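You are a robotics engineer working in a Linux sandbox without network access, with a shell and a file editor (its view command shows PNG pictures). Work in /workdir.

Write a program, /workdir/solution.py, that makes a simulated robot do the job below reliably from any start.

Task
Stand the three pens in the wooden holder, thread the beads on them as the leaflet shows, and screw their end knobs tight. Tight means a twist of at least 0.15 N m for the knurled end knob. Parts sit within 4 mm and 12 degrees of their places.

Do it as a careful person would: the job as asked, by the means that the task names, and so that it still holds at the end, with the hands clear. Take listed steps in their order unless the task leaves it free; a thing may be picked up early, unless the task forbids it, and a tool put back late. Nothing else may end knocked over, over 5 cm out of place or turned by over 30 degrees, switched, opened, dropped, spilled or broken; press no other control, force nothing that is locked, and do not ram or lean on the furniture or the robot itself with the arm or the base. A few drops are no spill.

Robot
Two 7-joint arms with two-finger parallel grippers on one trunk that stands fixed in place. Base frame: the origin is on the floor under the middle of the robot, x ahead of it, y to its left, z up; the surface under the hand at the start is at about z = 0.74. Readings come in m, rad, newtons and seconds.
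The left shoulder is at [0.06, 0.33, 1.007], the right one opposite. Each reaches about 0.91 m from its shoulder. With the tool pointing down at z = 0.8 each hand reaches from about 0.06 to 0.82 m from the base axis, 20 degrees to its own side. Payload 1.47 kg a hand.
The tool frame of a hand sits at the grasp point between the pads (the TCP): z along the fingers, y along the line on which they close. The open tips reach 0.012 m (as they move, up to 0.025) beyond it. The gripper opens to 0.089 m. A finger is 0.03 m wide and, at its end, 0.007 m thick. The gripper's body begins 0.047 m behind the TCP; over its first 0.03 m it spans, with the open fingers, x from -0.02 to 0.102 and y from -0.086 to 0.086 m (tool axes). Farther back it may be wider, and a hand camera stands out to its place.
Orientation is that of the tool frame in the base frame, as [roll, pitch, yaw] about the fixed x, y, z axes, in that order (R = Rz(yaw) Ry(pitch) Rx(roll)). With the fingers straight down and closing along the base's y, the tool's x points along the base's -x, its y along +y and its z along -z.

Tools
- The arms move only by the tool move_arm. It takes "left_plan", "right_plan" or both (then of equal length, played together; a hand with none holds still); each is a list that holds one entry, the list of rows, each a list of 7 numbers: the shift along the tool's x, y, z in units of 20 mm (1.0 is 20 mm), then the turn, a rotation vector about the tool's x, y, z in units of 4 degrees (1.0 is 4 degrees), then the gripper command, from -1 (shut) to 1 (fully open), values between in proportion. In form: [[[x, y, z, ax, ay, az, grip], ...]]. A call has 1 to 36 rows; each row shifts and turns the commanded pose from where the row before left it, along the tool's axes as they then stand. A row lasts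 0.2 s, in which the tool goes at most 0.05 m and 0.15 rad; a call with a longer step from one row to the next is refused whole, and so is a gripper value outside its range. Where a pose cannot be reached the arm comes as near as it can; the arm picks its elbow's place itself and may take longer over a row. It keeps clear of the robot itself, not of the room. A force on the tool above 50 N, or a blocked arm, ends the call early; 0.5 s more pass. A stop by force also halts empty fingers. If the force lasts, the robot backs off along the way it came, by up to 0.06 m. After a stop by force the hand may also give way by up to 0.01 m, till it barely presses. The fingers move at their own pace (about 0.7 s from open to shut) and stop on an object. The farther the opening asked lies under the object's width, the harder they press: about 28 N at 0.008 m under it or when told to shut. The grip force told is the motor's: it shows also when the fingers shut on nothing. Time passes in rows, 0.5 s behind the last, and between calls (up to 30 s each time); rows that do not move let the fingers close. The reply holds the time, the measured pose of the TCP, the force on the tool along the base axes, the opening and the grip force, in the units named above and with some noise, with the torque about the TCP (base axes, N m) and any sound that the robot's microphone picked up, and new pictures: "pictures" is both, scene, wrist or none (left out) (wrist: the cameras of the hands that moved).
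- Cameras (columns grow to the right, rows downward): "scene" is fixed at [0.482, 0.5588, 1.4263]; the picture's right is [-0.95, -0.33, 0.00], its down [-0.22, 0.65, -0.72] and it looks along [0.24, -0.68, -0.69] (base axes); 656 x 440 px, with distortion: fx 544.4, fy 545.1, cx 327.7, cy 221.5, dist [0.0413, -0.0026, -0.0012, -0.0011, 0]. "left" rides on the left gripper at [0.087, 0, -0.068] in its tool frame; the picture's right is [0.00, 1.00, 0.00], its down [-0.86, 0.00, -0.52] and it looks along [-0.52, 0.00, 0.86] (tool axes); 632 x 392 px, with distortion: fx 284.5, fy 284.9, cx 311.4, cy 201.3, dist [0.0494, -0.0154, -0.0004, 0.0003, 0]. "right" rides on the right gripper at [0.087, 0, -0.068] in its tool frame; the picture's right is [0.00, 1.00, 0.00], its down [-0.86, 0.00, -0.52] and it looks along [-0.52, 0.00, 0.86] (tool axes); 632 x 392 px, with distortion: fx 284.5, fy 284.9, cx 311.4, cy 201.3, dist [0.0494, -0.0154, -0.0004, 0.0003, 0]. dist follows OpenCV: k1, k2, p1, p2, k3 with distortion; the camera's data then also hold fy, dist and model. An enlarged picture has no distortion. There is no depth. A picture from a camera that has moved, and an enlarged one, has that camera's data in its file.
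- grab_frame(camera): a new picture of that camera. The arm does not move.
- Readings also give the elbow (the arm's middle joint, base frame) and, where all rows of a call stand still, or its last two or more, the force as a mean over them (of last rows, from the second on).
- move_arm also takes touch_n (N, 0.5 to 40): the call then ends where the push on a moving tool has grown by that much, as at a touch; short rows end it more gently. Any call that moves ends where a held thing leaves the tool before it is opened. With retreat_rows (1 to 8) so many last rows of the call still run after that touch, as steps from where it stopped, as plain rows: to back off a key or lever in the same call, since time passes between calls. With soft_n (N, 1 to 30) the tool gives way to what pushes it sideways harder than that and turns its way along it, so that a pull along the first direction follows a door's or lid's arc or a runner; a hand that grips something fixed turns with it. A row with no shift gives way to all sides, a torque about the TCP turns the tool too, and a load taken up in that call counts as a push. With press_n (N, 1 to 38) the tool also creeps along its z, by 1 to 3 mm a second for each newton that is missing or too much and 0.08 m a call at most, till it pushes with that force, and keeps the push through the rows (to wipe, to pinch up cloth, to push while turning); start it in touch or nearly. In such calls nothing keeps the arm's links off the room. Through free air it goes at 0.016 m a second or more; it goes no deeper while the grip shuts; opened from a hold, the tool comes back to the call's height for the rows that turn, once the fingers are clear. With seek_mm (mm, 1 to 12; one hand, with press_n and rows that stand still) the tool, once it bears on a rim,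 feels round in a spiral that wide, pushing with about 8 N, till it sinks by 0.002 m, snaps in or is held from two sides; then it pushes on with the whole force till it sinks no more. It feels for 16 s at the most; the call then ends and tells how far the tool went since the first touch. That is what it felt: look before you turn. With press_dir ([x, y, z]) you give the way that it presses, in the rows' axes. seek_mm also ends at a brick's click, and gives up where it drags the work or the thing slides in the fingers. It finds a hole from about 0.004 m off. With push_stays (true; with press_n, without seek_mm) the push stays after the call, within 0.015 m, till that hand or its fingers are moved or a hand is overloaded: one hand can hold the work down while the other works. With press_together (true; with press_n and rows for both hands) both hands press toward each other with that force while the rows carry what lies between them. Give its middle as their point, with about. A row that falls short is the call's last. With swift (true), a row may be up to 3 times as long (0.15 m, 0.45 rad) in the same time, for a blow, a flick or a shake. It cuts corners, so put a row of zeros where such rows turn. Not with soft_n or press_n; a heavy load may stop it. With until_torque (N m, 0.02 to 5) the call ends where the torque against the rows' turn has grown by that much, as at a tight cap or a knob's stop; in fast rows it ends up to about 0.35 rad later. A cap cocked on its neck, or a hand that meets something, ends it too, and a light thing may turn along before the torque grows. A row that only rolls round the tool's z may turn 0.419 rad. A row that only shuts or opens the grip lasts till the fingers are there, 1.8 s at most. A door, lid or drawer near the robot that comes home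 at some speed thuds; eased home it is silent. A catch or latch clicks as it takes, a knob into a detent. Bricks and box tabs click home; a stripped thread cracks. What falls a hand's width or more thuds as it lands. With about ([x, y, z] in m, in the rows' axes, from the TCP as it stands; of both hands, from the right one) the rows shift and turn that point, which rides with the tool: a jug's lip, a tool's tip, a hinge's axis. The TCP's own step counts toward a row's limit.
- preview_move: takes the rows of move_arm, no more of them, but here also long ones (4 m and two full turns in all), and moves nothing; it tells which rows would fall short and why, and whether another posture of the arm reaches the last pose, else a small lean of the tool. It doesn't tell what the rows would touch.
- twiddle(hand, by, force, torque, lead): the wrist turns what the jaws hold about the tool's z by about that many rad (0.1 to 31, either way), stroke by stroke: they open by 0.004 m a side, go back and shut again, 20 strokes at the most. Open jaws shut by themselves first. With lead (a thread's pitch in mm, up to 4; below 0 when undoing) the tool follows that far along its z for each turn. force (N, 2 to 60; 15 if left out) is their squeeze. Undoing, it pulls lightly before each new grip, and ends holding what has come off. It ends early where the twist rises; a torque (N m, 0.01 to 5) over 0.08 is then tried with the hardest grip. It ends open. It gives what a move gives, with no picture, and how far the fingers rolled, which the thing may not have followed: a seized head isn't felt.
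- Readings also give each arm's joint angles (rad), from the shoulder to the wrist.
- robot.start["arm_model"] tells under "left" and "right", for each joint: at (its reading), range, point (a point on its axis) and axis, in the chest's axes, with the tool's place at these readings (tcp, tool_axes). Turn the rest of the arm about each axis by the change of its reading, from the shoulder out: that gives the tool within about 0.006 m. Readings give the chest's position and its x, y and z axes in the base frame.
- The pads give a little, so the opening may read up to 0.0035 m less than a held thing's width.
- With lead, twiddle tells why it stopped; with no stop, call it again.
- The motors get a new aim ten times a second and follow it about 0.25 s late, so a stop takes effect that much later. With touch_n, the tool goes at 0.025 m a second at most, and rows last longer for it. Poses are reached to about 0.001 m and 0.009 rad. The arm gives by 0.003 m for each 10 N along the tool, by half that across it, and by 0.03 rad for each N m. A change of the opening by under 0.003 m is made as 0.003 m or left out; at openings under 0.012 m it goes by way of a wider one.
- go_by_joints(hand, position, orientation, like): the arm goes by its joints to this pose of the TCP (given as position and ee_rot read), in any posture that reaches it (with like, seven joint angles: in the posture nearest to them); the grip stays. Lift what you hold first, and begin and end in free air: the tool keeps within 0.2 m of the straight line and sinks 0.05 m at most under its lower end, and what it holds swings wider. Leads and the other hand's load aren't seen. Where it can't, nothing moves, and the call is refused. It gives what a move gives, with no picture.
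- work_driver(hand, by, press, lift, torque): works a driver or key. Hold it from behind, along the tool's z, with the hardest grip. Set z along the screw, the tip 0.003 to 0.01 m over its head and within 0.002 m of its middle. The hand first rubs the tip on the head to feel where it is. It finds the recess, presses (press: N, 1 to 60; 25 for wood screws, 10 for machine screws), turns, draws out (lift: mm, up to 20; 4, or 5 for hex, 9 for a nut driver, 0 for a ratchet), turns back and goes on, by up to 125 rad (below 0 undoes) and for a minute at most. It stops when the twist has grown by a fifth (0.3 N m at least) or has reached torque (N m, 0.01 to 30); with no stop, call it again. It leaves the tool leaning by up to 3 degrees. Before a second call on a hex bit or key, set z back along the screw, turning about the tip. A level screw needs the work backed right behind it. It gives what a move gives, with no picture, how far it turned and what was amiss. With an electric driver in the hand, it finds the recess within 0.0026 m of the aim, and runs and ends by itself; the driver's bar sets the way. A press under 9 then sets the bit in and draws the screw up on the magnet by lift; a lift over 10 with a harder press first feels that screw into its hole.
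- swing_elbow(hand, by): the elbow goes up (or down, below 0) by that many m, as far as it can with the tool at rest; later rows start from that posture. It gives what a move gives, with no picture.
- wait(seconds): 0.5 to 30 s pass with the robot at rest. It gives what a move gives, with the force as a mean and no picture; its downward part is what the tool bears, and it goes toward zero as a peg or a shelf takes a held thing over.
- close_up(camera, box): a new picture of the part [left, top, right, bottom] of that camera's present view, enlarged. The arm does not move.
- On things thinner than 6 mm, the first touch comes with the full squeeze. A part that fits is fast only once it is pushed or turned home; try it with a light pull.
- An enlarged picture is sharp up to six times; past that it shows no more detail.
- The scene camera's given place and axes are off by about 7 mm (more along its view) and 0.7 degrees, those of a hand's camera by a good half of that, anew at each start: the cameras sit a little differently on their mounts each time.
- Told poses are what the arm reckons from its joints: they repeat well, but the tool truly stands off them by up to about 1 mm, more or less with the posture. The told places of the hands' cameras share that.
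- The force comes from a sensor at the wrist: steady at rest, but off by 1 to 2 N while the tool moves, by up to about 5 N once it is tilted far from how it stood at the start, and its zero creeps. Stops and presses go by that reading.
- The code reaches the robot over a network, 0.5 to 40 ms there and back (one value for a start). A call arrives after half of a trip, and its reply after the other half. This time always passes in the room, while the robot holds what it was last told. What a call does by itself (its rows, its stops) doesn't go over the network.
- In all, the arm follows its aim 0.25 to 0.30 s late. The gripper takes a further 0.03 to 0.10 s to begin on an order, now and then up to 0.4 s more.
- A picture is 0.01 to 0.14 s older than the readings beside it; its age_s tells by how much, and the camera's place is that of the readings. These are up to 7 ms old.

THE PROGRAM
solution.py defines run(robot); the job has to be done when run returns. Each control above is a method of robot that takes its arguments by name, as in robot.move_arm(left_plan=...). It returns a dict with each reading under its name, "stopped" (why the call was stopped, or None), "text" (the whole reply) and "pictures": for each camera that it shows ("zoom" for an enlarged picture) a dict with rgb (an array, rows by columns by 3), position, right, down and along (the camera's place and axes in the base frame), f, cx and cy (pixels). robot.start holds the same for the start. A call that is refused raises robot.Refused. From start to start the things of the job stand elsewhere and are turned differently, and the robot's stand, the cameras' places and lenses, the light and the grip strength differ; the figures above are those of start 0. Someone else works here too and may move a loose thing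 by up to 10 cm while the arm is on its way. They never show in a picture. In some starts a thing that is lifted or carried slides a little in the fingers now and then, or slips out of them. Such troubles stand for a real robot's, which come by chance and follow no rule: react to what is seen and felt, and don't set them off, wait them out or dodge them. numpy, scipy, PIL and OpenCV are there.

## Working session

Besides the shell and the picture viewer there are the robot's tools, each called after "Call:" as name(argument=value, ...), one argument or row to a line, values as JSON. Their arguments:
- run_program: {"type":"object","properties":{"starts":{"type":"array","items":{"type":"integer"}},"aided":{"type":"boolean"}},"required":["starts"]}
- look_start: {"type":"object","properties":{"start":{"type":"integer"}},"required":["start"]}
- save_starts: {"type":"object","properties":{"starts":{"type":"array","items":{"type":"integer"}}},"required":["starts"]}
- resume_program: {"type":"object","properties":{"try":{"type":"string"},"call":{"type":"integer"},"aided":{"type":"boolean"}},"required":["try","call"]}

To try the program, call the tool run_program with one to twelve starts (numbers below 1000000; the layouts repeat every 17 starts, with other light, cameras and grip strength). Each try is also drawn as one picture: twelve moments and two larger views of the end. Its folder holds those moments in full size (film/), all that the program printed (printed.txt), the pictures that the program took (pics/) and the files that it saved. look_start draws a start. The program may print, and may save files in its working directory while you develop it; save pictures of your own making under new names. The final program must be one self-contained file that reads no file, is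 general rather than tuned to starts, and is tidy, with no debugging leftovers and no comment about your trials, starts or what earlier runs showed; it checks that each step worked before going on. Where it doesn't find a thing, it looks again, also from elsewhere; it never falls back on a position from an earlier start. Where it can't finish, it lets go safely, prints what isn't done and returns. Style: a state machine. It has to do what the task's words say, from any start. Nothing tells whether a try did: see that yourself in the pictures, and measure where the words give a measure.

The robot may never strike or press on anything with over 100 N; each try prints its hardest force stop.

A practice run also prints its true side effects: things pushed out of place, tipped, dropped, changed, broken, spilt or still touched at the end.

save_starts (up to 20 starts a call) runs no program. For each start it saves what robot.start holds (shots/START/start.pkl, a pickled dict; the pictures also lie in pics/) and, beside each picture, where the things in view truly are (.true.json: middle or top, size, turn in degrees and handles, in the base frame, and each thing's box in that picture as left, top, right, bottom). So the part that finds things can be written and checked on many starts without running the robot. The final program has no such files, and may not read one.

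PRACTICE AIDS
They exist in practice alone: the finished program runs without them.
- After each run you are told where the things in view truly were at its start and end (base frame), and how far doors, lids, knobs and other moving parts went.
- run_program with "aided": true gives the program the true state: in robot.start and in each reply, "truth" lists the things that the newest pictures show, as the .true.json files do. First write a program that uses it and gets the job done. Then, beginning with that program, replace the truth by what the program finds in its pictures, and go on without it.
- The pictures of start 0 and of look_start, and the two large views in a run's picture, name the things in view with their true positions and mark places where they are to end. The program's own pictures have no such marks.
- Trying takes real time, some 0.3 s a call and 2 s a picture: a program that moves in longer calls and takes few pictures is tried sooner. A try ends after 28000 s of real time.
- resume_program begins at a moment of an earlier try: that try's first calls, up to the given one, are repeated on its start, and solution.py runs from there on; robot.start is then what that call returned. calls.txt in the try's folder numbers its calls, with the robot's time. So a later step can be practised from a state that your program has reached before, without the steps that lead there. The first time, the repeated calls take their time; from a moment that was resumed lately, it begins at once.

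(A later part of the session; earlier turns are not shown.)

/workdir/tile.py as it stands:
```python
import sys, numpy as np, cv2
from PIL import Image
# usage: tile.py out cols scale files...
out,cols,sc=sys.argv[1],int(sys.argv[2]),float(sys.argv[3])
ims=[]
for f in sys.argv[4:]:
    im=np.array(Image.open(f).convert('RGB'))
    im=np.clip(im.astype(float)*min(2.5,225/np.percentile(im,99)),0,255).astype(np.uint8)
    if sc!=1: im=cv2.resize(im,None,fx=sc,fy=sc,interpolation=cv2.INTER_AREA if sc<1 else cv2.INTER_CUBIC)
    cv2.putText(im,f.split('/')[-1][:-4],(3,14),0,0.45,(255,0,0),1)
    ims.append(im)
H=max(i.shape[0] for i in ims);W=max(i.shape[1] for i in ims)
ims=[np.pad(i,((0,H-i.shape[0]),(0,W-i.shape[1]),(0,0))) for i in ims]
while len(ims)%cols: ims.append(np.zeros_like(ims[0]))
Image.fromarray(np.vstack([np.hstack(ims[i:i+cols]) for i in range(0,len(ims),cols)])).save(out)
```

```bash
cd /workdir && cat dev/p2_view.py dev/p5_hand.py
```

```text
# ------------------------------------------------------------------ pictures

CAMERA_MOUNT = Pose([0.087, 0.0, -0.068], frame_along([-0.517, 0.0, 0.856], [0.0, 1.0, 0.0]))
FINGER_HALF_WIDTH = 0.0165
FINGER_BLOCKS = ((-0.001, 0.010, -0.05, 0.026), (0.0, 0.016, -0.05, 0.006), (0.0, 0.05, -0.06, -0.018))
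COLOUR_MIX = np.array([[0.33, 0.34, 0.33], [1.1, -1.1, 0.0], [0.45, 0.45, -0.9]], np.float32)


class View:
    """One picture. `fix` is the camera's true seat relative to its told place; `table` the table's colour."""

    def __init__(self, picture, fix=Pose([0, 0, 0]), mount=CAMERA_MOUNT, table=(100, 90, 70), opening=0.09):
        self.rgb = np.asarray(picture['rgb'])
        self.table = np.asarray(table, np.float32)
        self.opening = opening
        axes = np.column_stack([picture['right'], picture['down'], picture['along']])
        self.told = Pose(picture['position'], Rotation.from_matrix(axes).as_matrix())
        self.pose = self.told * fix
        self.tool = self.told * mount.inverse()
        self.focal = np.array([picture['f'], picture.get('fy', picture['f'])], float)
        self.centre = np.array([picture['cx'], picture['cy']], float)
        self.dist = np.array(picture.get('dist', np.zeros(5)), float)
        self.size = np.array(self.rgb.shape[1::-1])
        self.floor = 0.12 * float(np.percentile(self.rgb[::4, ::4], 90)) + 2
        self._blurred, self._directions = {}, {}

    @property
    def eye(self):
        return self.pose.p

    def pixels(self, local):
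        depth = np.maximum(local[..., 2], 1e-3)
        x = np.clip(local[..., 0] / depth, -2, 2)
        y = np.clip(local[..., 1] / depth, -2, 2)
        k1, k2, p1, p2, _ = self.dist
        r2 = x * x + y * y
        gain = 1 + k1 * r2 + k2 * r2 * r2
        u = x * gain + 2 * p1 * x * y + p2 * (r2 + 2 * x * x)
        v = y * gain + 2 * p2 * x * y + p1 * (r2 + 2 * y * y)
        return np.stack([u, v], -1) * self.focal + self.centre

    def project(self, points):
        return self.pixels(self.pose.local(points))

    def inside(self, uv, margin=2):
        return np.all((uv >= margin) & (uv <= self.size - 1 - margin), axis=-1)

    def ray(self, uv):
        uv = np.asarray(uv, float)
        local = np.r_[(uv - self.centre) / self.focal, 1.0]
        for _ in range(8):
            local[:2] += (uv - self.pixels(local)) / self.focal * 0.9
        return unit(self.pose.R @ local)

    def on_level(self, uv, z):
        ray = self.ray(uv)
        return self.eye + ray * (z - self.eye[2]) / ray[2]

    def scale(self, point):
        """Pixels per metre at that point."""
        return self.focal[0] / max(self.pose.local(point)[2], 0.01)

    def blurred(self, blur):
        if blur not in self._blurred:
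            self._blurred[blur] = cv2.GaussianBlur(self.rgb.astype(np.float32), (0, 0), blur)
        return self._blurred[blur]

    def tones(self, blur):
        """Log brightness and two log colour ratios."""
        return np.log(self.blurred(blur) + self.floor) @ COLOUR_MIX.T

    def directions(self, shrink):
        """For each pixel of a shrunk picture, the cosine and sine of twice its edge's angle; small if faint."""
        if shrink not in self._directions:
            tones = cv2.resize(self.tones(0.6 + 0.5 * shrink), None, fx=1 / shrink, fy=1 / shrink,
                               interpolation=cv2.INTER_AREA)
            gx, gy = cv2.Sobel(tones, cv2.CV_32F, 1, 0) / 8, cv2.Sobel(tones, cv2.CV_32F, 0, 1) / 8
            xx, yy, xy = (gx * gx).sum(-1), (gy * gy).sum(-1), (gx * gy).sum(-1)
            damp = xx + yy + 2 * np.median(xx + yy) + 1e-5
            self._directions[shrink] = (xx - yy) / damp, 2 * xy / damp
        return self._directions[shrink]

    def colours(self, points):
        """The colours at those of the points that are in sight."""
        uv = self.project(points)
        return sample(self.blurred(1.1), uv[None])[0][self.inside(uv) & ~behind_fingers(self, points)]

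    def tint(self, rgb):
        """The same three tones, counted from those of the table."""
        floor = 0.04 * self.table.mean()
        return np.log((rgb + floor) / (self.table + floor)) @ COLOUR_MIX.T


def sample(image, uv, border=cv2.BORDER_REPLICATE):
    uv = uv.astype(np.float32)
    return cv2.remap(image, uv[..., 0], uv[..., 1], cv2.INTER_LINEAR, borderMode=border)


def behind_fingers(view, points):
    """Which of the points the hand's own fingers hide."""
    eye, half = view.tool.local(view.eye), view.opening / 2
    rays = view.tool.local(points) - eye
    hidden = np.zeros(rays.shape[:-1], bool)
    for inner, outer, low, high in FINGER_BLOCKS:
        for side in (1, -1):
            a = (np.array([-FINGER_HALF_WIDTH, side * (half + inner), low]) - eye) / (rays + 1e-9)
            b = (np.array([FINGER_HALF_WIDTH, side * (half + outer), high]) - eye) / (rays + 1e-9)
            enter, leave = np.minimum(a, b).max(-1), np.maximum(a, b).min(-1)
            hidden |= (enter < leave) & (enter < 1) & (leave > 0)
    return hidden


class Plan:
    """A picture redrawn as a map of the level plane at height z."""

    def __init__(self, view, z, low, high, step=MM):
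        self.view, self.z, self.step = view, z, step
        self.low = np.array(low[:2], float)
        x, y = np.meshgrid(np.arange(low[0], high[0], step), np.arange(low[1], high[1], step))
        self.points = np.stack([x, y, np.full_like(x, z)], -1)
        self.uv = view.project(self.points)
        self.seen = view.inside(self.uv) & (view.pose.local(self.points)[..., 2] > 0.02)
        self.seen[self.seen] = ~behind_fingers(view, self.points[self.seen])
        blur = max(0.7, 0.4 * step * view.scale(view.on_level(view.size / 2, z)))
        self.tint = view.tint(sample(view.blurred(blur), self.uv))

    def point(self, column_row):
        return np.r_[self.low + np.asarray(column_row) * self.step, self.z]

    def cells(self, points):
        return (np.asarray(points)[..., :2] - self.low) / self.step

    def covered(self, points):
        """The cells that a body with these corner points hides."""
        eye = self.view.eye
        rays = points - eye
        return polygon(self.seen.shape, self.cells(eye + rays * (self.z - eye[2]) / rays[:, 2:])) > 0

    def edges(self):
        """The cells in which something other than a bare surface shows."""
        tint = cv2.GaussianBlur(self.tint, (0, 0), 0.8)
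        slope = np.sqrt((cv2.Sobel(tint, cv2.CV_32F, 1, 0) ** 2 + cv2.Sobel(tint, cv2.CV_32F, 0, 1) ** 2).sum(-1)) / 8
        return (slope > 0.045) & self.seen

    def things(self):
        """The cells with sharp edges or a strong colour; the soft borders of shadows do not count."""
        tint = cv2.GaussianBlur(self.tint, (0, 0), 0.8)
        sharp = np.linalg.norm(tint - cv2.GaussianBlur(tint, (0, 0), 1.2), axis=-1) > 0.025
        busy = (sharp | (np.linalg.norm(tint[..., 1:], axis=-1) > 0.55)) & self.seen
        return cv2.morphologyEx(busy.astype(np.uint8), cv2.MORPH_CLOSE, np.ones((5, 5), np.uint8)) > 0

    def at(self, cell_map, points):
        return sample(cell_map.astype(np.float32), self.cells(points)[None], cv2.BORDER_CONSTANT)[0]


def polygon(shape, cells):
    mask = np.zeros(shape, np.float32)
    cv2.fillConvexPoly(mask, cv2.convexHull(np.round(cells * 8).astype(np.int32)), 1.0, cv2.LINE_8, 3)
    return mask


# ------------------------------------------------------------------ outlines
# An outline is a list of edges in a part's own axes. An edge is (name, points, tangents).

def line(name, a, b, count):
    a, b = np.array(a, float), np.array(b, float)
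    share = (np.arange(count)[:, None] + 0.5) / count
    return name, a + share * (b - a), np.tile(unit(b - a), (count, 1))


def ring(name, radius, z, count, start=0.0, span=2 * np.pi):
    a = start + span * (np.arange(count) + 0.5) / count
    points = np.column_stack([radius * np.cos(a), radius * np.sin(a), np.full(count, z)])
    return name, points, np.column_stack([-np.sin(a), np.cos(a), np.zeros(count)])


def flanks(name, radius, z0, z1, eye, count):
    """The two sides of a cylinder as seen from `eye`."""
    swing = np.arccos(min(radius / max(norm(eye[:2]), 1e-6), 1.0))
    sides = [radius * heading(bearing(eye) + sign * swing) for sign in (1, -1)]
    return [line(name, sides[0] + UP * z0, sides[0] + UP * z1, count),
            line(name, sides[1] + UP * z1, sides[1] + UP * z0, count)]


def hexagon(flats, z=0.0):
    return np.array([flats / np.sqrt(3) * heading((30 + 60 * k) * DEG) + UP * z for k in range(6)])


class Trace:
    """A part's outline as it falls in one view."""

    def __init__(self, view, outline, pose, hidden=None):
        edges = [e for e in outline(pose.local(view.eye)) if len(e[1])]
        self.view = view
        names = np.concatenate([[e[0]] * len(e[1]) for e in edges])
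        local = np.vstack([e[1] for e in edges])
        tangents = np.vstack([e[2] for e in edges])
        uv = view.project(pose(local))
        along = unit(view.project(pose(local + 0.1 * MM * tangents)) - uv)
        keep = view.inside(uv, 4)
        if hidden is not None:
            keep &= ~hidden(view, pose(local))
        self.names, self.local, self.uv, self.along = names[keep], local[keep], uv[keep], along[keep]
        self.across = self.along[:, ::-1] * [1, -1]

    def slopes(self, pose):
        """How each point's pixel moves with the six ways of nudging the pose."""
        return np.stack([(self.view.project(pose.nudged(step)(self.local)) - self.uv) / 1e-5
                         for step in 1e-5 * np.eye(6)], -1)

    def edges(self, reach, blur):
        """For each point the nearby edge: its offset in pixels and its strength."""
        offsets = np.arange(-reach - 1, reach + 1.01, 0.5)
        lines = self.uv[:, None] + offsets[:, None] * self.across[:, None]
        image = self.view.blurred(blur)
        profile = np.mean([sample(image, lines + shift * blur * self.along[:, None])
                           for shift in (-3, -1.5, 0, 1.5, 3)], 0)
        profile = (profile / (profile.mean(1, keepdims=True) + self.view.floor)) @ COLOUR_MIX.T
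        strength = np.linalg.norm(profile[:, 2:] - profile[:, :-2], axis=-1) * blur
        offsets = offsets[1:-1]
        left, mid, right = strength[:, :-2], strength[:, 1:-1], strength[:, 2:]
        worth = (mid > left) * (mid >= right) * mid / (mid + 0.03)
        worth = worth * np.exp(-0.5 * (offsets[1:-1] / (0.8 * reach)) ** 2)
        rows, best = np.arange(len(mid)), worth.argmax(1)
        a, b, c = left[rows, best], mid[rows, best], right[rows, best]
        fine = np.clip(0.25 * (a - c) / np.minimum(a - 2 * b + c, -1e-9), -0.5, 0.5)
        return offsets[1:-1][best] + fine, b * (worth[rows, best] > 0)

    def agreement(self):
        """For each point, how well the picture's edge runs along the outline: 0 on average in mere grain."""
        cos2, sin2 = (sample(part, self.uv[None])[0] for part in self.view.directions(1))
        a, b = self.across.T
        return (a * a - b * b) * cos2 + 2 * a * b * sin2

    def match_map(self, reach, shrink):
        """How well the outline matches for each shift of it in the picture."""
        n = int(np.ceil(reach / shrink))
        cos2, sin2 = (np.pad(part, n + 1) for part in self.view.directions(shrink))
        total = np.zeros((2 * n + 1, 2 * n + 1), np.float32)
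        cells = np.round((self.uv + 0.5) / shrink - 0.5).astype(int) + 1
        for (u, v), (a, b) in zip(cells, self.across):
            window = np.s_[v:v + 2 * n + 1, u:u + 2 * n + 1]
            total += np.float32(a * a - b * b) * cos2[window] + np.float32(2 * a * b) * sin2[window]
        return total / max(len(cells), 1), (np.arange(2 * n + 1) - n) * shrink


def search(view, outline, pose, spread, reach, hidden=None):
    """Slide the outline over the picture by up to `reach`; gives the best pose and its match."""
    trace = Trace(view, outline, pose, hidden)
    if len(trace.uv) < 8:
        return pose, 0.0
    pixels = reach * view.scale(pose(trace.local.mean(0)))
    total, shifts = trace.match_map(pixels, int(np.clip(round(view.scale(pose.p) * 0.15 * MM), 1, 3)))
    total -= 0.03 * (shifts[:, None] ** 2 + shifts ** 2) / pixels ** 2
    row, column = np.unravel_index(total.argmax(), total.shape)
    slopes = trace.slopes(pose).reshape(-1, 6) * spread
    wanted = np.tile([shifts[column], shifts[row]], len(trace.uv))
    step = np.linalg.solve(slopes.T @ slopes + len(wanted) * 0.3 * np.eye(6), slopes.T @ wanted)
    return pose.nudged(step * spread), float(total.max())


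class Fit:
    """A part's pose refined on the edges in one or more views.

    `spread` is how far the pose may be from `prior` in each of its six ways, and `support` the
    share of each named edge that was found where the fitted outline has it. `share` is that of
    the whole outline, `match` how well the picture's edges run along it, and `score` the sum of that.
    """

    def __init__(self, views, outline, pose, spread, hidden=None, prior=None, reaches=(7, 4, 3, 2)):
        prior = prior or pose
        spread = np.asarray(spread, float)
        self.pose, self.support, self.count = pose, {}, 0
        self.share = self.match = self.score = 0.0
        for reach in reaches:
            rows, offsets, weights, names = [], [], [], []
            for view in views:
                trace = Trace(view, outline, self.pose, hidden)
                if len(trace.uv):
                    offset, strength = trace.edges(reach, 1.5 if reach > 4 else 1.1)
                    rows.append(np.einsum('ni,nij->nj', trace.across, trace.slopes(self.pose)))
                    offsets.append(offset)
                    weights.append(strength ** 2 / (strength ** 2 + 0.02 ** 2))
                    names.append(trace.names)
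            if not rows:
                return
            rows, offsets = np.vstack(rows) * spread, np.concatenate(offsets)
            weights, names = np.concatenate(weights), np.concatenate(names)
            drift = self.pose.inverse() * prior
            pull = np.r_[drift.p, rotvec(drift.R)] / spread
            step = np.zeros(6)
            for width in (reach, 0.5 * reach, 0.3 * reach, 0.3 * reach, 0.3 * reach):
                w = weights / (1 + ((offsets - rows @ step) / width) ** 2) ** 2
                step = np.linalg.solve(rows.T @ (rows * w[:, None]) + np.eye(6), rows.T @ (offsets * w) + pull)
            self.pose = self.pose.nudged(step * spread)
        good = np.exp(-0.5 * (offsets - rows @ step) ** 2) * np.minimum(weights / 0.4, 1)
        self.count = len(good)
        self.support = {str(name): float(good[names == name].mean()) for name in set(names)}
        self.share = float(good.mean())
        trace = Trace(views[-1], outline, self.pose, hidden)
        if len(trace.uv):
            self.match, self.score = float(trace.agreement().mean()), float(trace.agreement().sum())

    @property
    def merit(self):
        """For choosing between outlines of different length: a clean match counts for more than a long one."""
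        return self.score * self.match ** 2


def spread(x, y, z, tilt, spin):
    """How unsure a pose is: millimetres along its axes, degrees of tilt and of spin."""
    return np.array([x * MM, y * MM, z * MM, tilt * DEG, tilt * DEG, spin * DEG])


# ------------------------------------------------------------------ a hand

FULL_OPENING = 0.0889
FINGERTIP = 0.024       # how far the nearly shut fingers reach past the TCP
MAX_ROWS = 36
ARM_LENGTH = 0.649      # shoulder to wrist, stretched
WRIST_BACK = 0.247      # from the TCP back to the wrist, along the tool
WRIST_ASIDE = 0.076     # and across the tool
WRIST_RADIUS = 0.043
CAMERA_BLOCK = (0.0, 0.104, -1, 0.028, -0.1, -0.047)
BODY_BLOCK = (-0.055, 0.055, -1, 0.055, -0.26, -0.083)


class Trouble(Exception):
    """A step did not go as planned; the state machine looks again and starts it anew."""


class Hand:
    """One arm with its gripper and camera."""

    def __init__(self, robot, name):
        self.robot, self.name = robot, name
        self.side = 1 if name == 'left' else -1
        start = robot.start
        chest = Pose(start['chest position'], np.transpose(start['chest axes']))
        self.shoulder = chest(start['arm_model'][name]['point'][0])
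        self.reading = start
        self.aim = self.pose
        self.opening = FULL_OPENING
        self.held = None                # pose of the held thing in the tool's axes
        self.unsure = False             # it has slid so that this pose is not known
        self.fix = Pose([0, 0, 0])
        self.blank = View(start['pictures'][name])
        self.table = self.blank.table
        self.mount_samples = []
        self.view_of(start['pictures'][name])

    # readings

    def read(self, what):
        return self.reading[f'{self.name}_{what}']

    @property
    def pose(self):
        return Pose(self.read('position'), Rotation.from_euler('xyz', self.read('ee_rot')).as_matrix())

    @property
    def width(self):
        return self.read('grip_width')

    @property
    def holding(self):
        return self.opening == 0 and self.width > 2.5 * MM

    @property
    def level(self):
        """Whether the fingers point sideways rather than down."""
        return self.aim.axis[2] > -0.8

    def call(self, control, **arguments):
        try:
            self.reading = getattr(self.robot, control)(**arguments)
        except self.robot.Refused as refusal:
            raise Trouble(f'{control} was refused: {refusal}')
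        return self.reading['stopped']

    # camera

    @property
    def mount(self):
        return CAMERA_MOUNT.nudged(np.median(self.mount_samples, 0))

    @property
    def camera(self):
        return self.pose * self.mount * self.fix

    def view_of(self, picture):
        if len(self.mount_samples) < 25:
            seen = (self.pose * CAMERA_MOUNT).inverse() * View(picture).told
            self.mount_samples.append(np.r_[seen.p, rotvec(seen.R)])
        return View(picture, self.fix, self.mount, self.table, self.width)

    def look(self, point=None, span=None):
        """A picture; with `point`, enlarged so that it is about `span` high around that point."""
        if point is None:
            return self.view_of(self.robot.grab_frame(camera=self.name)['pictures'][self.name])
        local = self.camera.local(point)
        size = self.blank.size
        zoom = np.clip(size[1] * max(local[2], 0.02) / (self.blank.focal[1] * span), 1.05, 6)
        half = np.round(size / zoom / 2)
        middle = np.clip(np.round(self.blank.pixels(local)), half, size - half)
        box = [int(v) for v in np.r_[middle - half, middle + half]]
        return self.view_of(self.robot.close_up(camera=self.name, box=box)['pictures']['zoom'])

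    def viewpoint(self, point, azimuth, distance, right=0.0, down=-0.3, pitch=0.0):
        """A tool pose in reach that shows `point` at that distance and that place in the picture."""
        for more in np.arange(0, 56, 5) * DEG:
            axes = tool_axes(azimuth, pitch + more)
            pose = Pose(point - axes @ CAMERA_MOUNT(np.array([right, down, 1.0]) * distance), axes)
            if self.can_reach(pose):
                return pose
        return None

    # reach

    def stretch(self, pose):
        """The length of arm that this pose needs."""
        to_shoulder = pose.local(self.shoulder) + [0, 0, WRIST_BACK]
        return float(np.hypot(to_shoulder[2], norm(to_shoulder[:2]) - WRIST_ASIDE))

    def outward(self, point):
        return bearing(point - self.shoulder)

    def twist(self, pose):
        """How far the camera's side is turned from the way that the arm points."""
        return wrap(bearing(np.cross(pose.R[:, 1], -UP)) - self.outward(pose([0, 0, -WRIST_BACK / 2])))

    def azimuth(self, pose):
        """The camera's side, counted so that the last joint never passes its end."""
        return self.outward(pose([0, 0, -WRIST_BACK / 2])) + self.twist(pose)

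    def can_reach(self, pose, spare=8 * MM):
        return 0.24 < self.stretch(pose) < ARM_LENGTH - spare and abs(self.twist(pose)) < 140 * DEG

    def raised(self, pose, z):
        """The pose at that height or above, drawn in as far as the arm's length asks."""
        if pose.p[2] >= z:
            return pose
        pose = Pose(at_height(pose.p, z), pose.R)
        while self.stretch(pose) > ARM_LENGTH - 3 * MM:
            pose = pose.shifted(-2 * MM * heading(self.outward(pose([0, 0, -WRIST_BACK]))))
        return pose

    def clearance(self, pose, points, opening=None):
        """The least distance between the hand at that pose and the points (x, y, z, radius)."""
        half = (self.opening if opening is None else opening) / 2
        blocks = [(-FINGER_HALF_WIDTH, FINGER_HALF_WIDTH, half + inner, half + outer, low, high)
                  for inner, outer, low, high in FINGER_BLOCKS]
        blocks += [(-0.022, 0.022, -1, half + 0.045, -0.085, -0.047), CAMERA_BLOCK, BODY_BLOCK]
        if self.holding:
            blocks.append((-0.012, 0.012, -1, 0.012, 0.0, 0.03))
        local = pose.local(points[:, :3])[:, None]
        local[..., 1] = np.abs(local[..., 1])
        blocks = np.array(blocks)
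        outside = np.maximum(np.maximum(blocks[:, ::2] - local, local - blocks[:, 1::2]), 0)
        return float((np.linalg.norm(outside, axis=-1) - points[:, 3:]).min())

    # motion

    def path(self, stops, step):
        """Poses from the present aim through the stops, one for each row."""
        poses = [self.aim]
        for end in stops:
            start = poses[-1]
            a0, a1 = self.azimuth(start), self.azimuth(end)
            lean0, lean1 = turn(-UP * a0) @ start.R, turn(-UP * a1) @ end.R
            lean = rotvec(lean0.T @ lean1)
            count = max(1, int(np.ceil(max(norm(end.p - start.p) / step, np.hypot(a1 - a0, norm(lean)) / 0.12))))
            poses += [Pose(start.p + t * (end.p - start.p), turn(UP * (a0 + t * (a1 - a0))) @ lean0 @ turn(t * lean))
                      for t in np.arange(1, count + 1) / count]
        return poses

    def send(self, steps, **options):
        grip = float(np.clip(2 * self.opening / FULL_OPENING - 1, -1, 1))
        rows = [[float(v) for v in np.r_[step.p / 0.02, rotvec(step.R) / (4 * DEG), grip]] for step in steps]
        return self.call('move_arm', **{f'{self.name}_plan': [rows]}, **options)

    def move(self, *stops, step=0.03, settle=1, **options):
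        """Go through the poses; gives the reason if the move was stopped on the way."""
        poses = self.path(stops, step)
        poses += poses[-1:] * settle
        for first in range(0, len(poses) - 1, MAX_ROWS):
            batch = poses[first:first + MAX_ROWS + 1]
            stopped = self.send([a.inverse() * b for a, b in zip(batch, batch[1:])], **options)
            error = batch[-1].inverse() * self.pose
            astray = 'press_n' not in options and (norm(error.p) > 6 * MM or norm(rotvec(error.R)) > 3 * DEG)
            if stopped or astray:
                self.aim = self.pose
                return stopped or 'the pose is out of reach'
            self.aim = batch[-1]
        if 'press_n' in options:
            self.aim = self.pose
        elif 'touch_n' not in options:
            self.aim = self.aim.nudged(0.3 * np.r_[error.p, rotvec(error.R)])
        return None

    def go(self, *stops, **options):
        """A move that has to arrive."""
        stopped = self.move(*stops, **options)
        if stopped:
            raise Trouble(f'{self.name} arm: {stopped}')

    def roll(self, angle, push=0.0, **options):
        """Push on a little and turn clockwise about the tool's axis; gives the turn and why it ended early."""
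        if abs(angle) < DEG:
            return 0.0, None
        before = self.azimuth(self.aim)
        count = int(np.ceil(abs(angle) / 0.41))
        stopped = self.send([Pose(UP * push)] + [upright([0, 0, 0], angle / count)] * count, **options)
        self.aim = self.pose if stopped else self.aim * upright(UP * push, angle)
        return before - self.azimuth(self.aim), stopped

    def lift_elbow(self, limit=0.39):
        """Swing the elbow back up once it has strayed out to the side or in to the trunk."""
        if not 0.12 < self.read('elbow')[1] * self.side < limit:
            was = self.read('elbow')  #DBG
            self.call('swing_elbow', hand=self.name, by=0.15)
            print('   elbow', self.name, was, self.read('elbow'), (self.pose.p - self.aim.p) / MM)  #DBG
            self.aim = self.pose

    def unwind(self):
        """With the upper arm upright, turn its two joints back, so that the elbow can later lean forward."""
        self.lift_elbow(0.375)
        joints = list(self.read('joint angles'))
        if abs(joints[0]) > 0.9:
            joints[:3] = 0.0, joints[1] * np.cos(joints[0]), wrap(joints[0] + joints[2])
            self.swing_to(self.pose, joints)

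    def swing_to(self, pose, joints):
        """Go to the pose by the joints, in the posture nearest to these; tells whether there was a way."""
        was = self.read('joint angles')  #DBG
        try:
            self.call('go_by_joints', hand=self.name, position=pose.p.tolist(), like=[float(angle) for angle in joints],
                      orientation=Rotation.from_matrix(pose.R).as_euler('xyz').tolist())
        except Trouble:
            print('   swing refused', self.name, was)  #DBG
            return False
        print('   swing', self.name, np.round(was, 1), np.round(self.read('joint angles'), 1), self.read('elbow'), (self.pose.p - pose.p) / MM)  #DBG
        self.aim = self.pose
        return norm(self.aim.p - pose.p) < 0.01

    def grip(self, opening):
        self.opening = opening
        self.send([Pose([0, 0, 0])])

    def back_off(self, distance):
        self.go(self.aim * Pose([0, 0, -distance]), step=0.012)

    def rise(self, z):
        self.go(self.raised(self.aim, z), step=0.012)
```

```bash
cd /workdir && cat dev/p1_geom.py dev/lib.py dev/x4a.py dev/x4.py dev/q3.py dev/build.py; ls dev; ls runs | tail -30
```

```text
"""Beaded pens: stand three pens in the holder, thread the beads, screw the knobs tight.

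All lengths are in metres and all angles in radians, in the robot's base frame.
"""
import itertools

import cv2
import numpy as np
from scipy.optimize import least_squares
from scipy.spatial.transform import Rotation

MM = 0.001
DEG = np.pi / 180
UP = np.array([0.0, 0.0, 1.0])


# ------------------------------------------------------------------ geometry

def unit(v):
    v = np.asarray(v, float)
    return v / np.maximum(np.linalg.norm(v, axis=-1, keepdims=True), 1e-12)


def norm(v):
    return float(np.linalg.norm(v))


def wrap(angle, period=2 * np.pi):
    return (angle + period / 2) % period - period / 2


def heading(yaw):
    return np.array([np.cos(yaw), np.sin(yaw), 0.0])


def bearing(v):
    return float(np.arctan2(v[1], v[0]))


def at_height(point, z):
    return np.array([point[0], point[1], z])


def angle_between(a, b):
    return float(np.arccos(np.clip(unit(a) @ unit(b), -1, 1)))


def turn(rotvec):
    return cv2.Rodrigues(np.asarray(rotvec, float))[0]


def rotvec(matrix):
    return Rotation.from_matrix(matrix).as_rotvec()


def frame_along(axis, hint=(1.0, 0.0, 0.0)):
    """Axes whose z is `axis` and whose x is as near to `hint` as can be."""
    z = unit(axis)
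    y = np.cross(z, hint)
    if norm(y) < 1e-3:
        y = np.cross(z, np.roll(hint, 1))
    y = unit(y)
    return np.column_stack([np.cross(y, z), y, z])


def tool_axes(azimuth, pitch=0.0):
    """Fingers down with the camera towards `azimuth`, then raised that way by `pitch`."""
    return frame_along(-UP, heading(azimuth)) @ turn([0, pitch, 0])


class Pose:
    """A place `p` and axes `R`; a part's z is its own axis."""

    def __init__(self, p, R=np.eye(3)):
        self.p = np.array(p, float)
        self.R = np.array(R, float)

    @property
    def axis(self):
        return self.R[:, 2]

    def __call__(self, local):
        return np.asarray(local, float) @ self.R.T + self.p

    def __mul__(self, other):
        return Pose(self(other.p), self.R @ other.R)

    def inverse(self):
        return Pose(-self.R.T @ self.p, self.R.T)

    def local(self, points):
        return (np.asarray(points, float) - self.p) @ self.R

    def shifted(self, by):
        return Pose(self.p + by, self.R)

    def nudged(self, x):
        """Moved by x[:3] and turned by x[3:6], both in its own axes."""
        return Pose(self(x[:3]), self.R @ turn(x[3:6]))


def upright(point, yaw=0.0):
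    return Pose(point, turn(UP * yaw))


def other_way_up(pose):
    return pose * Pose([0, 0, 0], turn([np.pi, 0, 0]))
import os,re
_parts=[f for f in sorted(os.listdir('/workdir/dev')) if re.match(r'p\d_.*\.py$',f)]
for _f in _parts: exec(compile(open('/workdir/dev/'+_f).read(),_f,'exec'))
exec(open('/workdir/dev/tools.py').read())
def load(run): return pickle.load(open(f'/workdir/runs/{run}/log.pkl','rb'))
def table_of(d,cam):
    e=[e for e in d['log'] if e['tag']=='survey' and e['cam']==cam][0]
    return np.median(View(e['pic']).colours(np.array([[x,y,0.74] for x in np.arange(0.40,0.5,0.01) for y in np.arange(-0.45,0.35,0.01)])),0)
def tpose(t): return upright(t['centre'],t['yaw']*DEG)
def rgb_of(e):
    r=e['pic']['rgb']; return r if r.ndim==3 else cv2.imdecode(r,1)
def PP(x): return x and Pose(*x)
def view_of(e): return View(dict(e['pic'],rgb=rgb_of(e)),PP(e['fix']),PP(e['mount']),e['table'],e['width'])

def rounded(d): return {str(k):round(v,2) for k,v in sorted(d.items())}

SEED=5;DROP_BEADS=1;DROP_PENS=1

DEV_TROUBLES=200; DEV_CLOCK=6000
_dropped=set(); _rng=np.random.default_rng(SEED)
def _drop(self,hand,part,goal,low):
    _dropped.add(part.name); f=_rng.uniform(0.0,0.85)
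    z=_rng.uniform(*low) if f<0.6 else 0.93
    self.travel(hand,Pose(at_height((1-f)*hand.aim.p+f*goal,z),hand.aim.R))
    print('   DROP at',hand.pose.p); hand.grip(0.04); hand.grip(0); raise Trouble('test drop')
_bring=Job.bring_over_rod
def _drop_bring(self,hand,part):
    if part.name not in _dropped and DROP_BEADS: _drop(self,hand,part,self.on_axis(part,0),(0.80,0.90))
    return _bring(self,hand,part)
Job.bring_over_rod=_drop_bring
_stand=Job.stand_pen
def _drop_stand(self):
    if self.part.name not in _dropped and DROP_PENS: _drop(self,self.hand,self.part,self.beside_hole(self.part)[0],(0.81,0.87))
    return _stand(self)
Job.stand_pen=_drop_stand
_give=Job.give_up; _skipped=[]
def _skip(self):
    print('Not done: SKIP',self.part.name); _skipped.append(self.part.name); _give(self)
    for p in self.parts:
        if p.hole==self.part.hole: p.done=True
    return self.next_part
Job.give_up=_skip
_look=Bench.lookouts
Bench.lookouts=lambda s,p: itertools.islice(_look(s,p),10)
_p2=_print
def _print(*a):
    if a[0].startswith('All three') and _skipped: _p2('test ended, skipped',_skipped)
    elif 'test drop' not in a[0]: _p2(*a)
_init=Job.__init__
def init(self,robot):
    _init(self,robot)
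    for p in self.parts: p.done = p.name not in ('pink pen','knob of the pink pen')
Job.__init__=init
Job.off_the_beads=lambda s,h,p:0.0
def tighten_knob(self):
    L=self.left
    def turn_(angle,step,**o):
        before=L.azimuth(L.pose); n=int(np.ceil(abs(angle)*DEG/step))
        st=L.send([upright([0,0,0],angle*DEG/n)]*n,**o); L.aim=L.pose
        return '%d %s T %.2f/%.2f Fz %.1f w %.1f'%(round((before-L.azimuth(L.pose))/DEG),'STOP' if st and 'torque' in st else (st or '-')[:60],L.read('ft_torque')[2],L.reading['right_ft_torque'][2],L.read('contact_force')[2],L.width/MM)
    def take():
        L.roll(L.twist(L.aim)-100*DEG); L.go(self.on_knob(L,KNOB_GRIP)*upright([0,0,0],50*DEG),step=0.004,touch_n=6); L.grip(0)
    def free(): L.grip(0.024)
    _print('snug',knob_truth(self))
    take()
    for k in range(10): _print('fwd',turn_(8,0.04),knob_truth(self))
    free(); _print(knob_truth(self))
    for T in (0.06,0.09,0.12,0.15): take(); t=turn_(30,0.04,until_torque=T); free(); _print('fwd',T,t,knob_truth(self))
    take(); t=turn_(150,0.41); free(); _print('fast',t,knob_truth(self))
    take(); t=turn_(150,0.41); free(); _print('fast',t,knob_truth(self))
    for T in (0.03,0.06,0.09,0.12,0.15): take(); t=turn_(-20,0.04,until_torque=T); free(); _print('undo',T,t,knob_truth(self))
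    take()
    for k in range(6): _print('undo',turn_(-10,0.04),knob_truth(self))
    free()
    return None
Job.tighten_knob=tighten_knob
"""build.py final | dev [run call] [extra.py]"""
import sys,os,re,pickle,zlib,base64
os.chdir('/workdir')
src=''.join(open('dev/'+f).read() for f in sorted(os.listdir('dev')) if re.match(r'p\d_.*\.py$',f))
a=sys.argv[1:]
if a[0]=='final': src=''.join(l for l in src.splitlines(True) if '#DBG' not in l)
if a[0]=='dev':
    extra=[x for x in a if x.endswith('.py')]; a=[x for x in a if x not in extra]
    src+=open('dev/harness.py').read()
    res=''
    if len(a)>1:
        d=pickle.load(open(f'runs/{a[1]}/log.pkl','rb')); n=int(a[2]); st=dict(d['start']); st.pop('truth',None)
        st['pictures']={c:{k:v for k,v in st['pictures'][c].items() if k!='rgb'} for c in ('left','right')}
        res=base64.b64encode(zlib.compress(pickle.dumps(dict(start=st,n=n,snap=d['snaps'][n])))).decode()
    src+=f'RESUME={res!r}\n'
    for x in extra: src+=open(x).read()
open('solution.py','w').write(src); compile(src,'solution.py','exec'); print(len(src.split('\n')),'lines')
a1.py
a2.py
base0.py
build.py
e1.py
e2.py
e3.py
e4.py
e5.py
e6.py
e7.py
ed.py
fix.pkl
harness.py
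k1.py
k2.py
k3.py
kin.py
lib.py
lint.py
p1_geom.py
p2_view.py
p3_holder.py
p4_parts.py
p5_hand.py
p6_bench.py
p7_job.py
q0.py
q1.py
q2.py
q3.py
q4.py
qb.py
rec.py
show.py
slides.py
t1.py
t10.py
t11.py
t12.py
t13.py
t14.py
t15.py
t16.py
t17.py
t18.py
t19.py
t2.py
t20.py
t21.py
t22.py
t23.py
t24.py
t25.py
t26.py
t27.py
t28.py
t29.py
t3.py
t30.py
t31.py
t32.py
t33.py
t34.py
t35.py
t36.py
t4.py
t5.py
t6.py
t7.py
t8.py
t9.py
tools.py
x1.py
x2.py
x3.py
x4.py
x4a.py
x5.py
x6.py
x7.py
x8.py
x9.py
046_start2020
046_start2021
047_start2018
048_start17
048_start18
048_start2018
048_start28
049_start22
049_start29
050_start24
051_start3009
051_start3010
051_start3011
051_start3013
051_start3015
051_start3016
051_start3017
051_start3020
051_start3021
051_start3022
051_start3024
051_start3025
052_start3013
053_start3013
054_start4
055_start4
056_start4
057_start3013
058_start3013
059_start3013
```

```bash
cd /workdir && cat dev/harness.py dev/tools.py; grep -n "DESK" dev/p*.py; cat runs/051_start3024/printed.txt; cat runs/051_start3024/pics/708_left.json 2>/dev/null | head -50; ls runs/051_start3024/pics | sed -n 1,5p; ls runs/051_start3024/pics | grep -E "^(67|68|69|70|71|72|73)" | grep png | tr '\n' ' '
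```

```text
# ---- dev recorder
import pickle as _pk, sys as _sys, traceback as _tb
np.set_printoptions(precision=3, suppress=True, linewidth=200)
_out=[]; _print=print
def print(*a):
    t=' '.join(str(x) for x in a); _out.append(t); open('dbg.txt','a').write(t+'\n')
    if t.startswith(('Trouble','Not done','All three','The knob')) or 'Error' in t: _print(t[-600:], '[%s]'%[o for o in _out if o.startswith('==')][-1][3:])
class Rec:
    def __init__(s,robot): s._r=robot; s.start=robot.start; s.Refused=robot.Refused; s.log=[]; s.n=0; s.job=None; s.margin={}; s.snaps={}; s.joints=[]
    def __getattr__(s,name):
        f=getattr(s._r,name)
        def g(**k):
            r=f(**k); s.n+=1
            if s.job:
                fr=_sys._getframe(1); st=[]
                while fr:
                    if isinstance(fr.f_locals.get('self'),Job) and fr.f_code.co_name not in('run','<genexpr>','<listcomp>'): st.append(fr.f_code.co_name)
                    fr=fr.f_back
                tag='/'.join(st[::-1])
                for c,p in (r.get('pictures') or {}).items():
                    h=getattr(s.job,k.get('camera',c),s.job.hand); p=dict(p); p['rgb']=cv2.imencode('.jpg',p['rgb'],[1,97,cv2.IMWRITE_JPEG_SAMPLING_FACTOR,cv2.IMWRITE_JPEG_SAMPLING_FACTOR_444])[1]
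                    P=lambda q: q and (q.p,q.R); part=s.job.part
                    s.log.append(dict(tag=tag,n=s.n,cam=h.name,pic=p,truth=r.get('truth'),fix=P(h.fix),mount=P(h.mount),table=h.table,width=h.width,held=P(h.held),holder=P(s.job.holder),part=part and part.name,pose=part and P(part.pose),hole=part and part.hole))
                for hn in ('left','right'):
                    if hn+'_joint angles' in r:
                        q=np.array(r[hn+'_joint angles']); rg=np.array(s.job.robot_start['arm_model'][hn]['range']); m=np.minimum(q-rg[:,0],rg[:,1]-q)
                        ey=abs(r[hn+'_elbow'][1]); s.joints.append((s.n,tag,name,hn,q,r[hn+'_elbow'],r[hn+'_position'],r['clock']))
                        if ey>s.margin.get(hn+' elbow',(0,))[0]: s.margin[hn+' elbow']=(round(ey,3),s.n,tag)
                        if m.min()<s.margin.get(hn,(9,))[0]: s.margin[hn]=(round(float(m.min()),2),'q%d'%(m.argmin()+1),s.n,tag)
            if r.get('stopped'):
                if 'as was asked' not in r['stopped'] and 'amount asked' not in r['stopped']: print('   [call %d %s stopped: %s]'%(s.n,name,r['stopped']))
            elif 'out of reach' in r['text']: print('   [call %d %s]'%(s.n,[l for l in r['text'].split('\n') if 'out of reach' in l]))
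            for l in r['text'].split('\n'):
                if 'sound' in l.lower() and 'no sound' not in l.lower() and name!='close_up' and name!='grab_frame': print('   [call %d %s]'%(s.n,l[:150]))
            return r
        return g
def _snap(job,state):
    hs=[{k:v for k,v in h.__dict__.items() if k not in('robot','blank','reading')} for h in job.hands]
    def enc(o):
        if isinstance(o,Pose): return ('Pose',o.p,o.R)
        if isinstance(o,View): return None
        if isinstance(o,Turned): return ('Shape',[ROUND,FLOWER,KNOB].index(o))
        if isinstance(o,Hand): return ('Hand',o.name)
        if isinstance(o,Part): return ('Part',o.name)
        if isinstance(o,dict): return {k:enc(v) for k,v in o.items()}
        if isinstance(o,list): return [enc(v) for v in o]
        return o
    return dict(state=state.__name__,hands=enc(hs),parts=[enc(p.__dict__) for p in job.parts],job=enc({k:v for k,v in job.__dict__.items() if k not in('left','right','hands','parts','robot_start') and not callable(v) or isinstance(v,Pose)}))
def _restore(job,sn):
    def dec(o):
        if isinstance(o,tuple) and o and isinstance(o[0],str):
            if o[0]=='Pose': return Pose(o[1],o[2])
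            if o[0]=='Shape': return [ROUND,FLOWER,KNOB][o[1]]
            if o[0]=='Hand': return getattr(job,o[1])
            if o[0]=='Part': return [p for p in job.parts if p.name==o[1]][0]
        if isinstance(o,dict): return {k:dec(v) for k,v in o.items()}
        if isinstance(o,list): return [dec(v) for v in o]
        return o
    for h,d in zip(job.hands,sn['hands']): h.__dict__.update(dec(d))
    by={p.name:p for p in job.parts}; job.parts=[by[d['name']] for d in sn['parts']]
    for p,d in zip(job.parts,sn['parts']): p.__dict__.update(dec(d))
    job.__dict__.update(dec(sn['job'])); return getattr(job,sn['state'])
def run(robot):
    rec=Rec(robot); state=None; now=robot.start
    if RESUME:
        old=_pk.loads(__import__('zlib').decompress(__import__('base64').b64decode(RESUME))); rec.start=old['start']; rec.n=old['n']
        for c in ('left','right'): rec.start['pictures'][c]['rgb']=np.zeros((392,632,3),np.uint8)
    job=Job(rec); job.robot_start=rec.start; rec.job=job
    if RESUME:
        state=_restore(job,old['snap']); job.room=lambda points:0.0
        r=rec.wait(seconds=0.5)
        for h in job.hands: h.reading=r
    def wrapped(name):
        f=getattr(job,name)
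        def g():
            if sum(o.startswith('Trouble') for o in _out)>DEV_TROUBLES or max(h.reading['clock'] for h in job.hands)>DEV_CLOCK: _print('dev stop at',name,job.part and job.part.name); return None
            rec.snaps[rec.n]=_snap(job,f); print('== %d %s %s t=%.0f'%(rec.n,name,job.part.name if job.part else '',max(h.reading['clock'] for h in job.hands))); return f()
        g.__name__=name; return g
    for name in STATES: 
        if hasattr(job,name): setattr(job,name,wrapped(name))
    if state: job.survey=getattr(job,state.__name__)
    try: job.run()
    except Exception: print(_tb.format_exc()[-900:])
    print('margins',rec.margin,'t',max(h.reading['clock'] for h in job.hands))
    _pk.dump(dict(start=rec.start,log=rec.log,snaps=rec.snaps,joints=rec.joints),open('log.pkl','wb'))
STATES='survey find_holder fetch_holder calibrate find_part pick_pen stand_pen feel_for_pen pick_turned thread_bead lay_down start_knob hold_pen run_down tighten_knob recover give_up finish'.split()
def rounded(d): return {str(k):round(v,2) for k,v in sorted(d.items())}
DEV_TROUBLES=7; DEV_CLOCK=1500
def knob_truth(job):
    if not job.robot_start.get('truth') and not RESUME: return ''
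    t=job.left.robot._r.grab_frame(camera='left').get('truth') or []; job.left.robot.n+=1; ax=job.on_axis(job.part,0)
    return [(int(x['yaw']),x['centre'][2]) for x in t if norm(np.array(x['centre'][:2])-ax[:2])<0.012 and x['name'][:4]=='knur']
import pickle, glob, sys, json
from PIL import Image
np.set_printoptions(precision=3, suppress=True, linewidth=170)
def bright(im): return np.clip(im.astype(float)*min(3,230/np.percentile(im,99)),0,255).astype(np.uint8)
def draw(view,outline,pose,hidden=None,im=None,col=(0,255,0),text=None):
    im=bright(view.rgb).copy() if im is None else im
    t=Trace(view,outline,pose,hidden)
    for uv,a in zip(t.uv,t.along):
        cv2.line(im,tuple(np.round((uv-1.5*a)*16).astype(int)),tuple(np.round((uv+1.5*a)*16).astype(int)),col,1,cv2.LINE_AA,4)
    if text: cv2.putText(im,text,(3,14),0,0.45,(255,0,0),1)
    return im
def tile(ims,cols=3,out='v/a.png',sc=1):
    if sc!=1: ims=[cv2.resize(i,None,fx=sc,fy=sc,interpolation=cv2.INTER_AREA if sc<1 else cv2.INTER_CUBIC) for i in ims]
    H=max(i.shape[0] for i in ims);W=max(i.shape[1] for i in ims)
    ims=[np.pad(i,((0,H-i.shape[0]),(0,W-i.shape[1]),(0,0))) for i in ims]
    while len(ims)%cols: ims.append(np.zeros_like(ims[0]))
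    Image.fromarray(np.vstack([np.hstack(ims[i:i+cols]) for i in range(0,len(ims),cols)])).save(out)
dev/p3_holder.py:10:DESK = np.array([0.28, -0.56]), np.array([0.95, 0.55])      # the part of the room that is mapped
dev/p3_holder.py:93:    plan = Plan(view, HOLDER_TOP, *DESK, step=2 * MM)
dev/p4_parts.py:97:    plan = Plan(view, TRAY_FLOOR + 10 * MM, *DESK, step=2 * MM)
dev/p4_parts.py:198:    plan = Plan(view, PEN_ON_RAILS, *DESK, step=2 * MM)
Trouble: the holder was moved.
Trouble: left arm: stopped in row 10 (left hand): the held thing left the tool; the commanded pose is now the measured one.
Trouble: the knob of the purple pen is not where it was.
Trouble: the knob of the purple pen is not where it was.
Trouble: the knob does not go onto the rod.
Trouble: the knob does not go onto the rod.
Trouble: the knob does not go onto the rod.
Trouble: the knob does not go onto the rod.
Trouble: the knob does not go onto the rod.
Trouble: the knob does not go onto the rod.
Trouble: the knob does not go onto the rod.
Trouble: the knob does not go onto the rod.
Trouble: left arm: stopped in row 8 (left hand): the held thing left the tool; the commanded pose is now the measured one.
Trouble: the knob of the purple pen is nowhere in sight and in reach.
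Not done: knob of the purple pen; the full twist of the knob of the pink pen, on which the fingers slip.
000_left.json
000_left.png
000_right.json
000_right.png
000_scene.json
676_zoom.png 677_zoom.png 679_zoom.png 682_zoom.png 686_zoom.png 687_zoom.png 689_zoom.png 691_zoom.png 697_left.png 708_zoom.png 709_zoom.png 712_zoom.png 714_zoom.png 720_zoom.png 721_zoom.png 723_zoom.png 725_zoom.png 731_left.png 732_zoom.png 733_zoom.png 735_zoom.png 
```

```bash
cd /workdir && P=runs/051_start3024/pics; python tile.py v/a.png 3 0.8 $P/677_zoom.png $P/687_zoom.png $P/691_zoom.png $P/709_zoom.png $P/714_zoom.png $P/721_zoom.png $P/725_zoom.png $P/733_zoom.png $P/735_zoom.png; cat $P/709_zoom.json
```

```text
{"position": [0.4561, 0.159, 1.0354], "right": [-0.2212, -0.9752, -0.002], "down": [-0.8746, 0.1975, 0.4429], "along": [-0.4315, 0.0997, -0.8966], "f": 1430.5, "cx": 293.0, "cy": 450.9, "age_s": 0.048}
```

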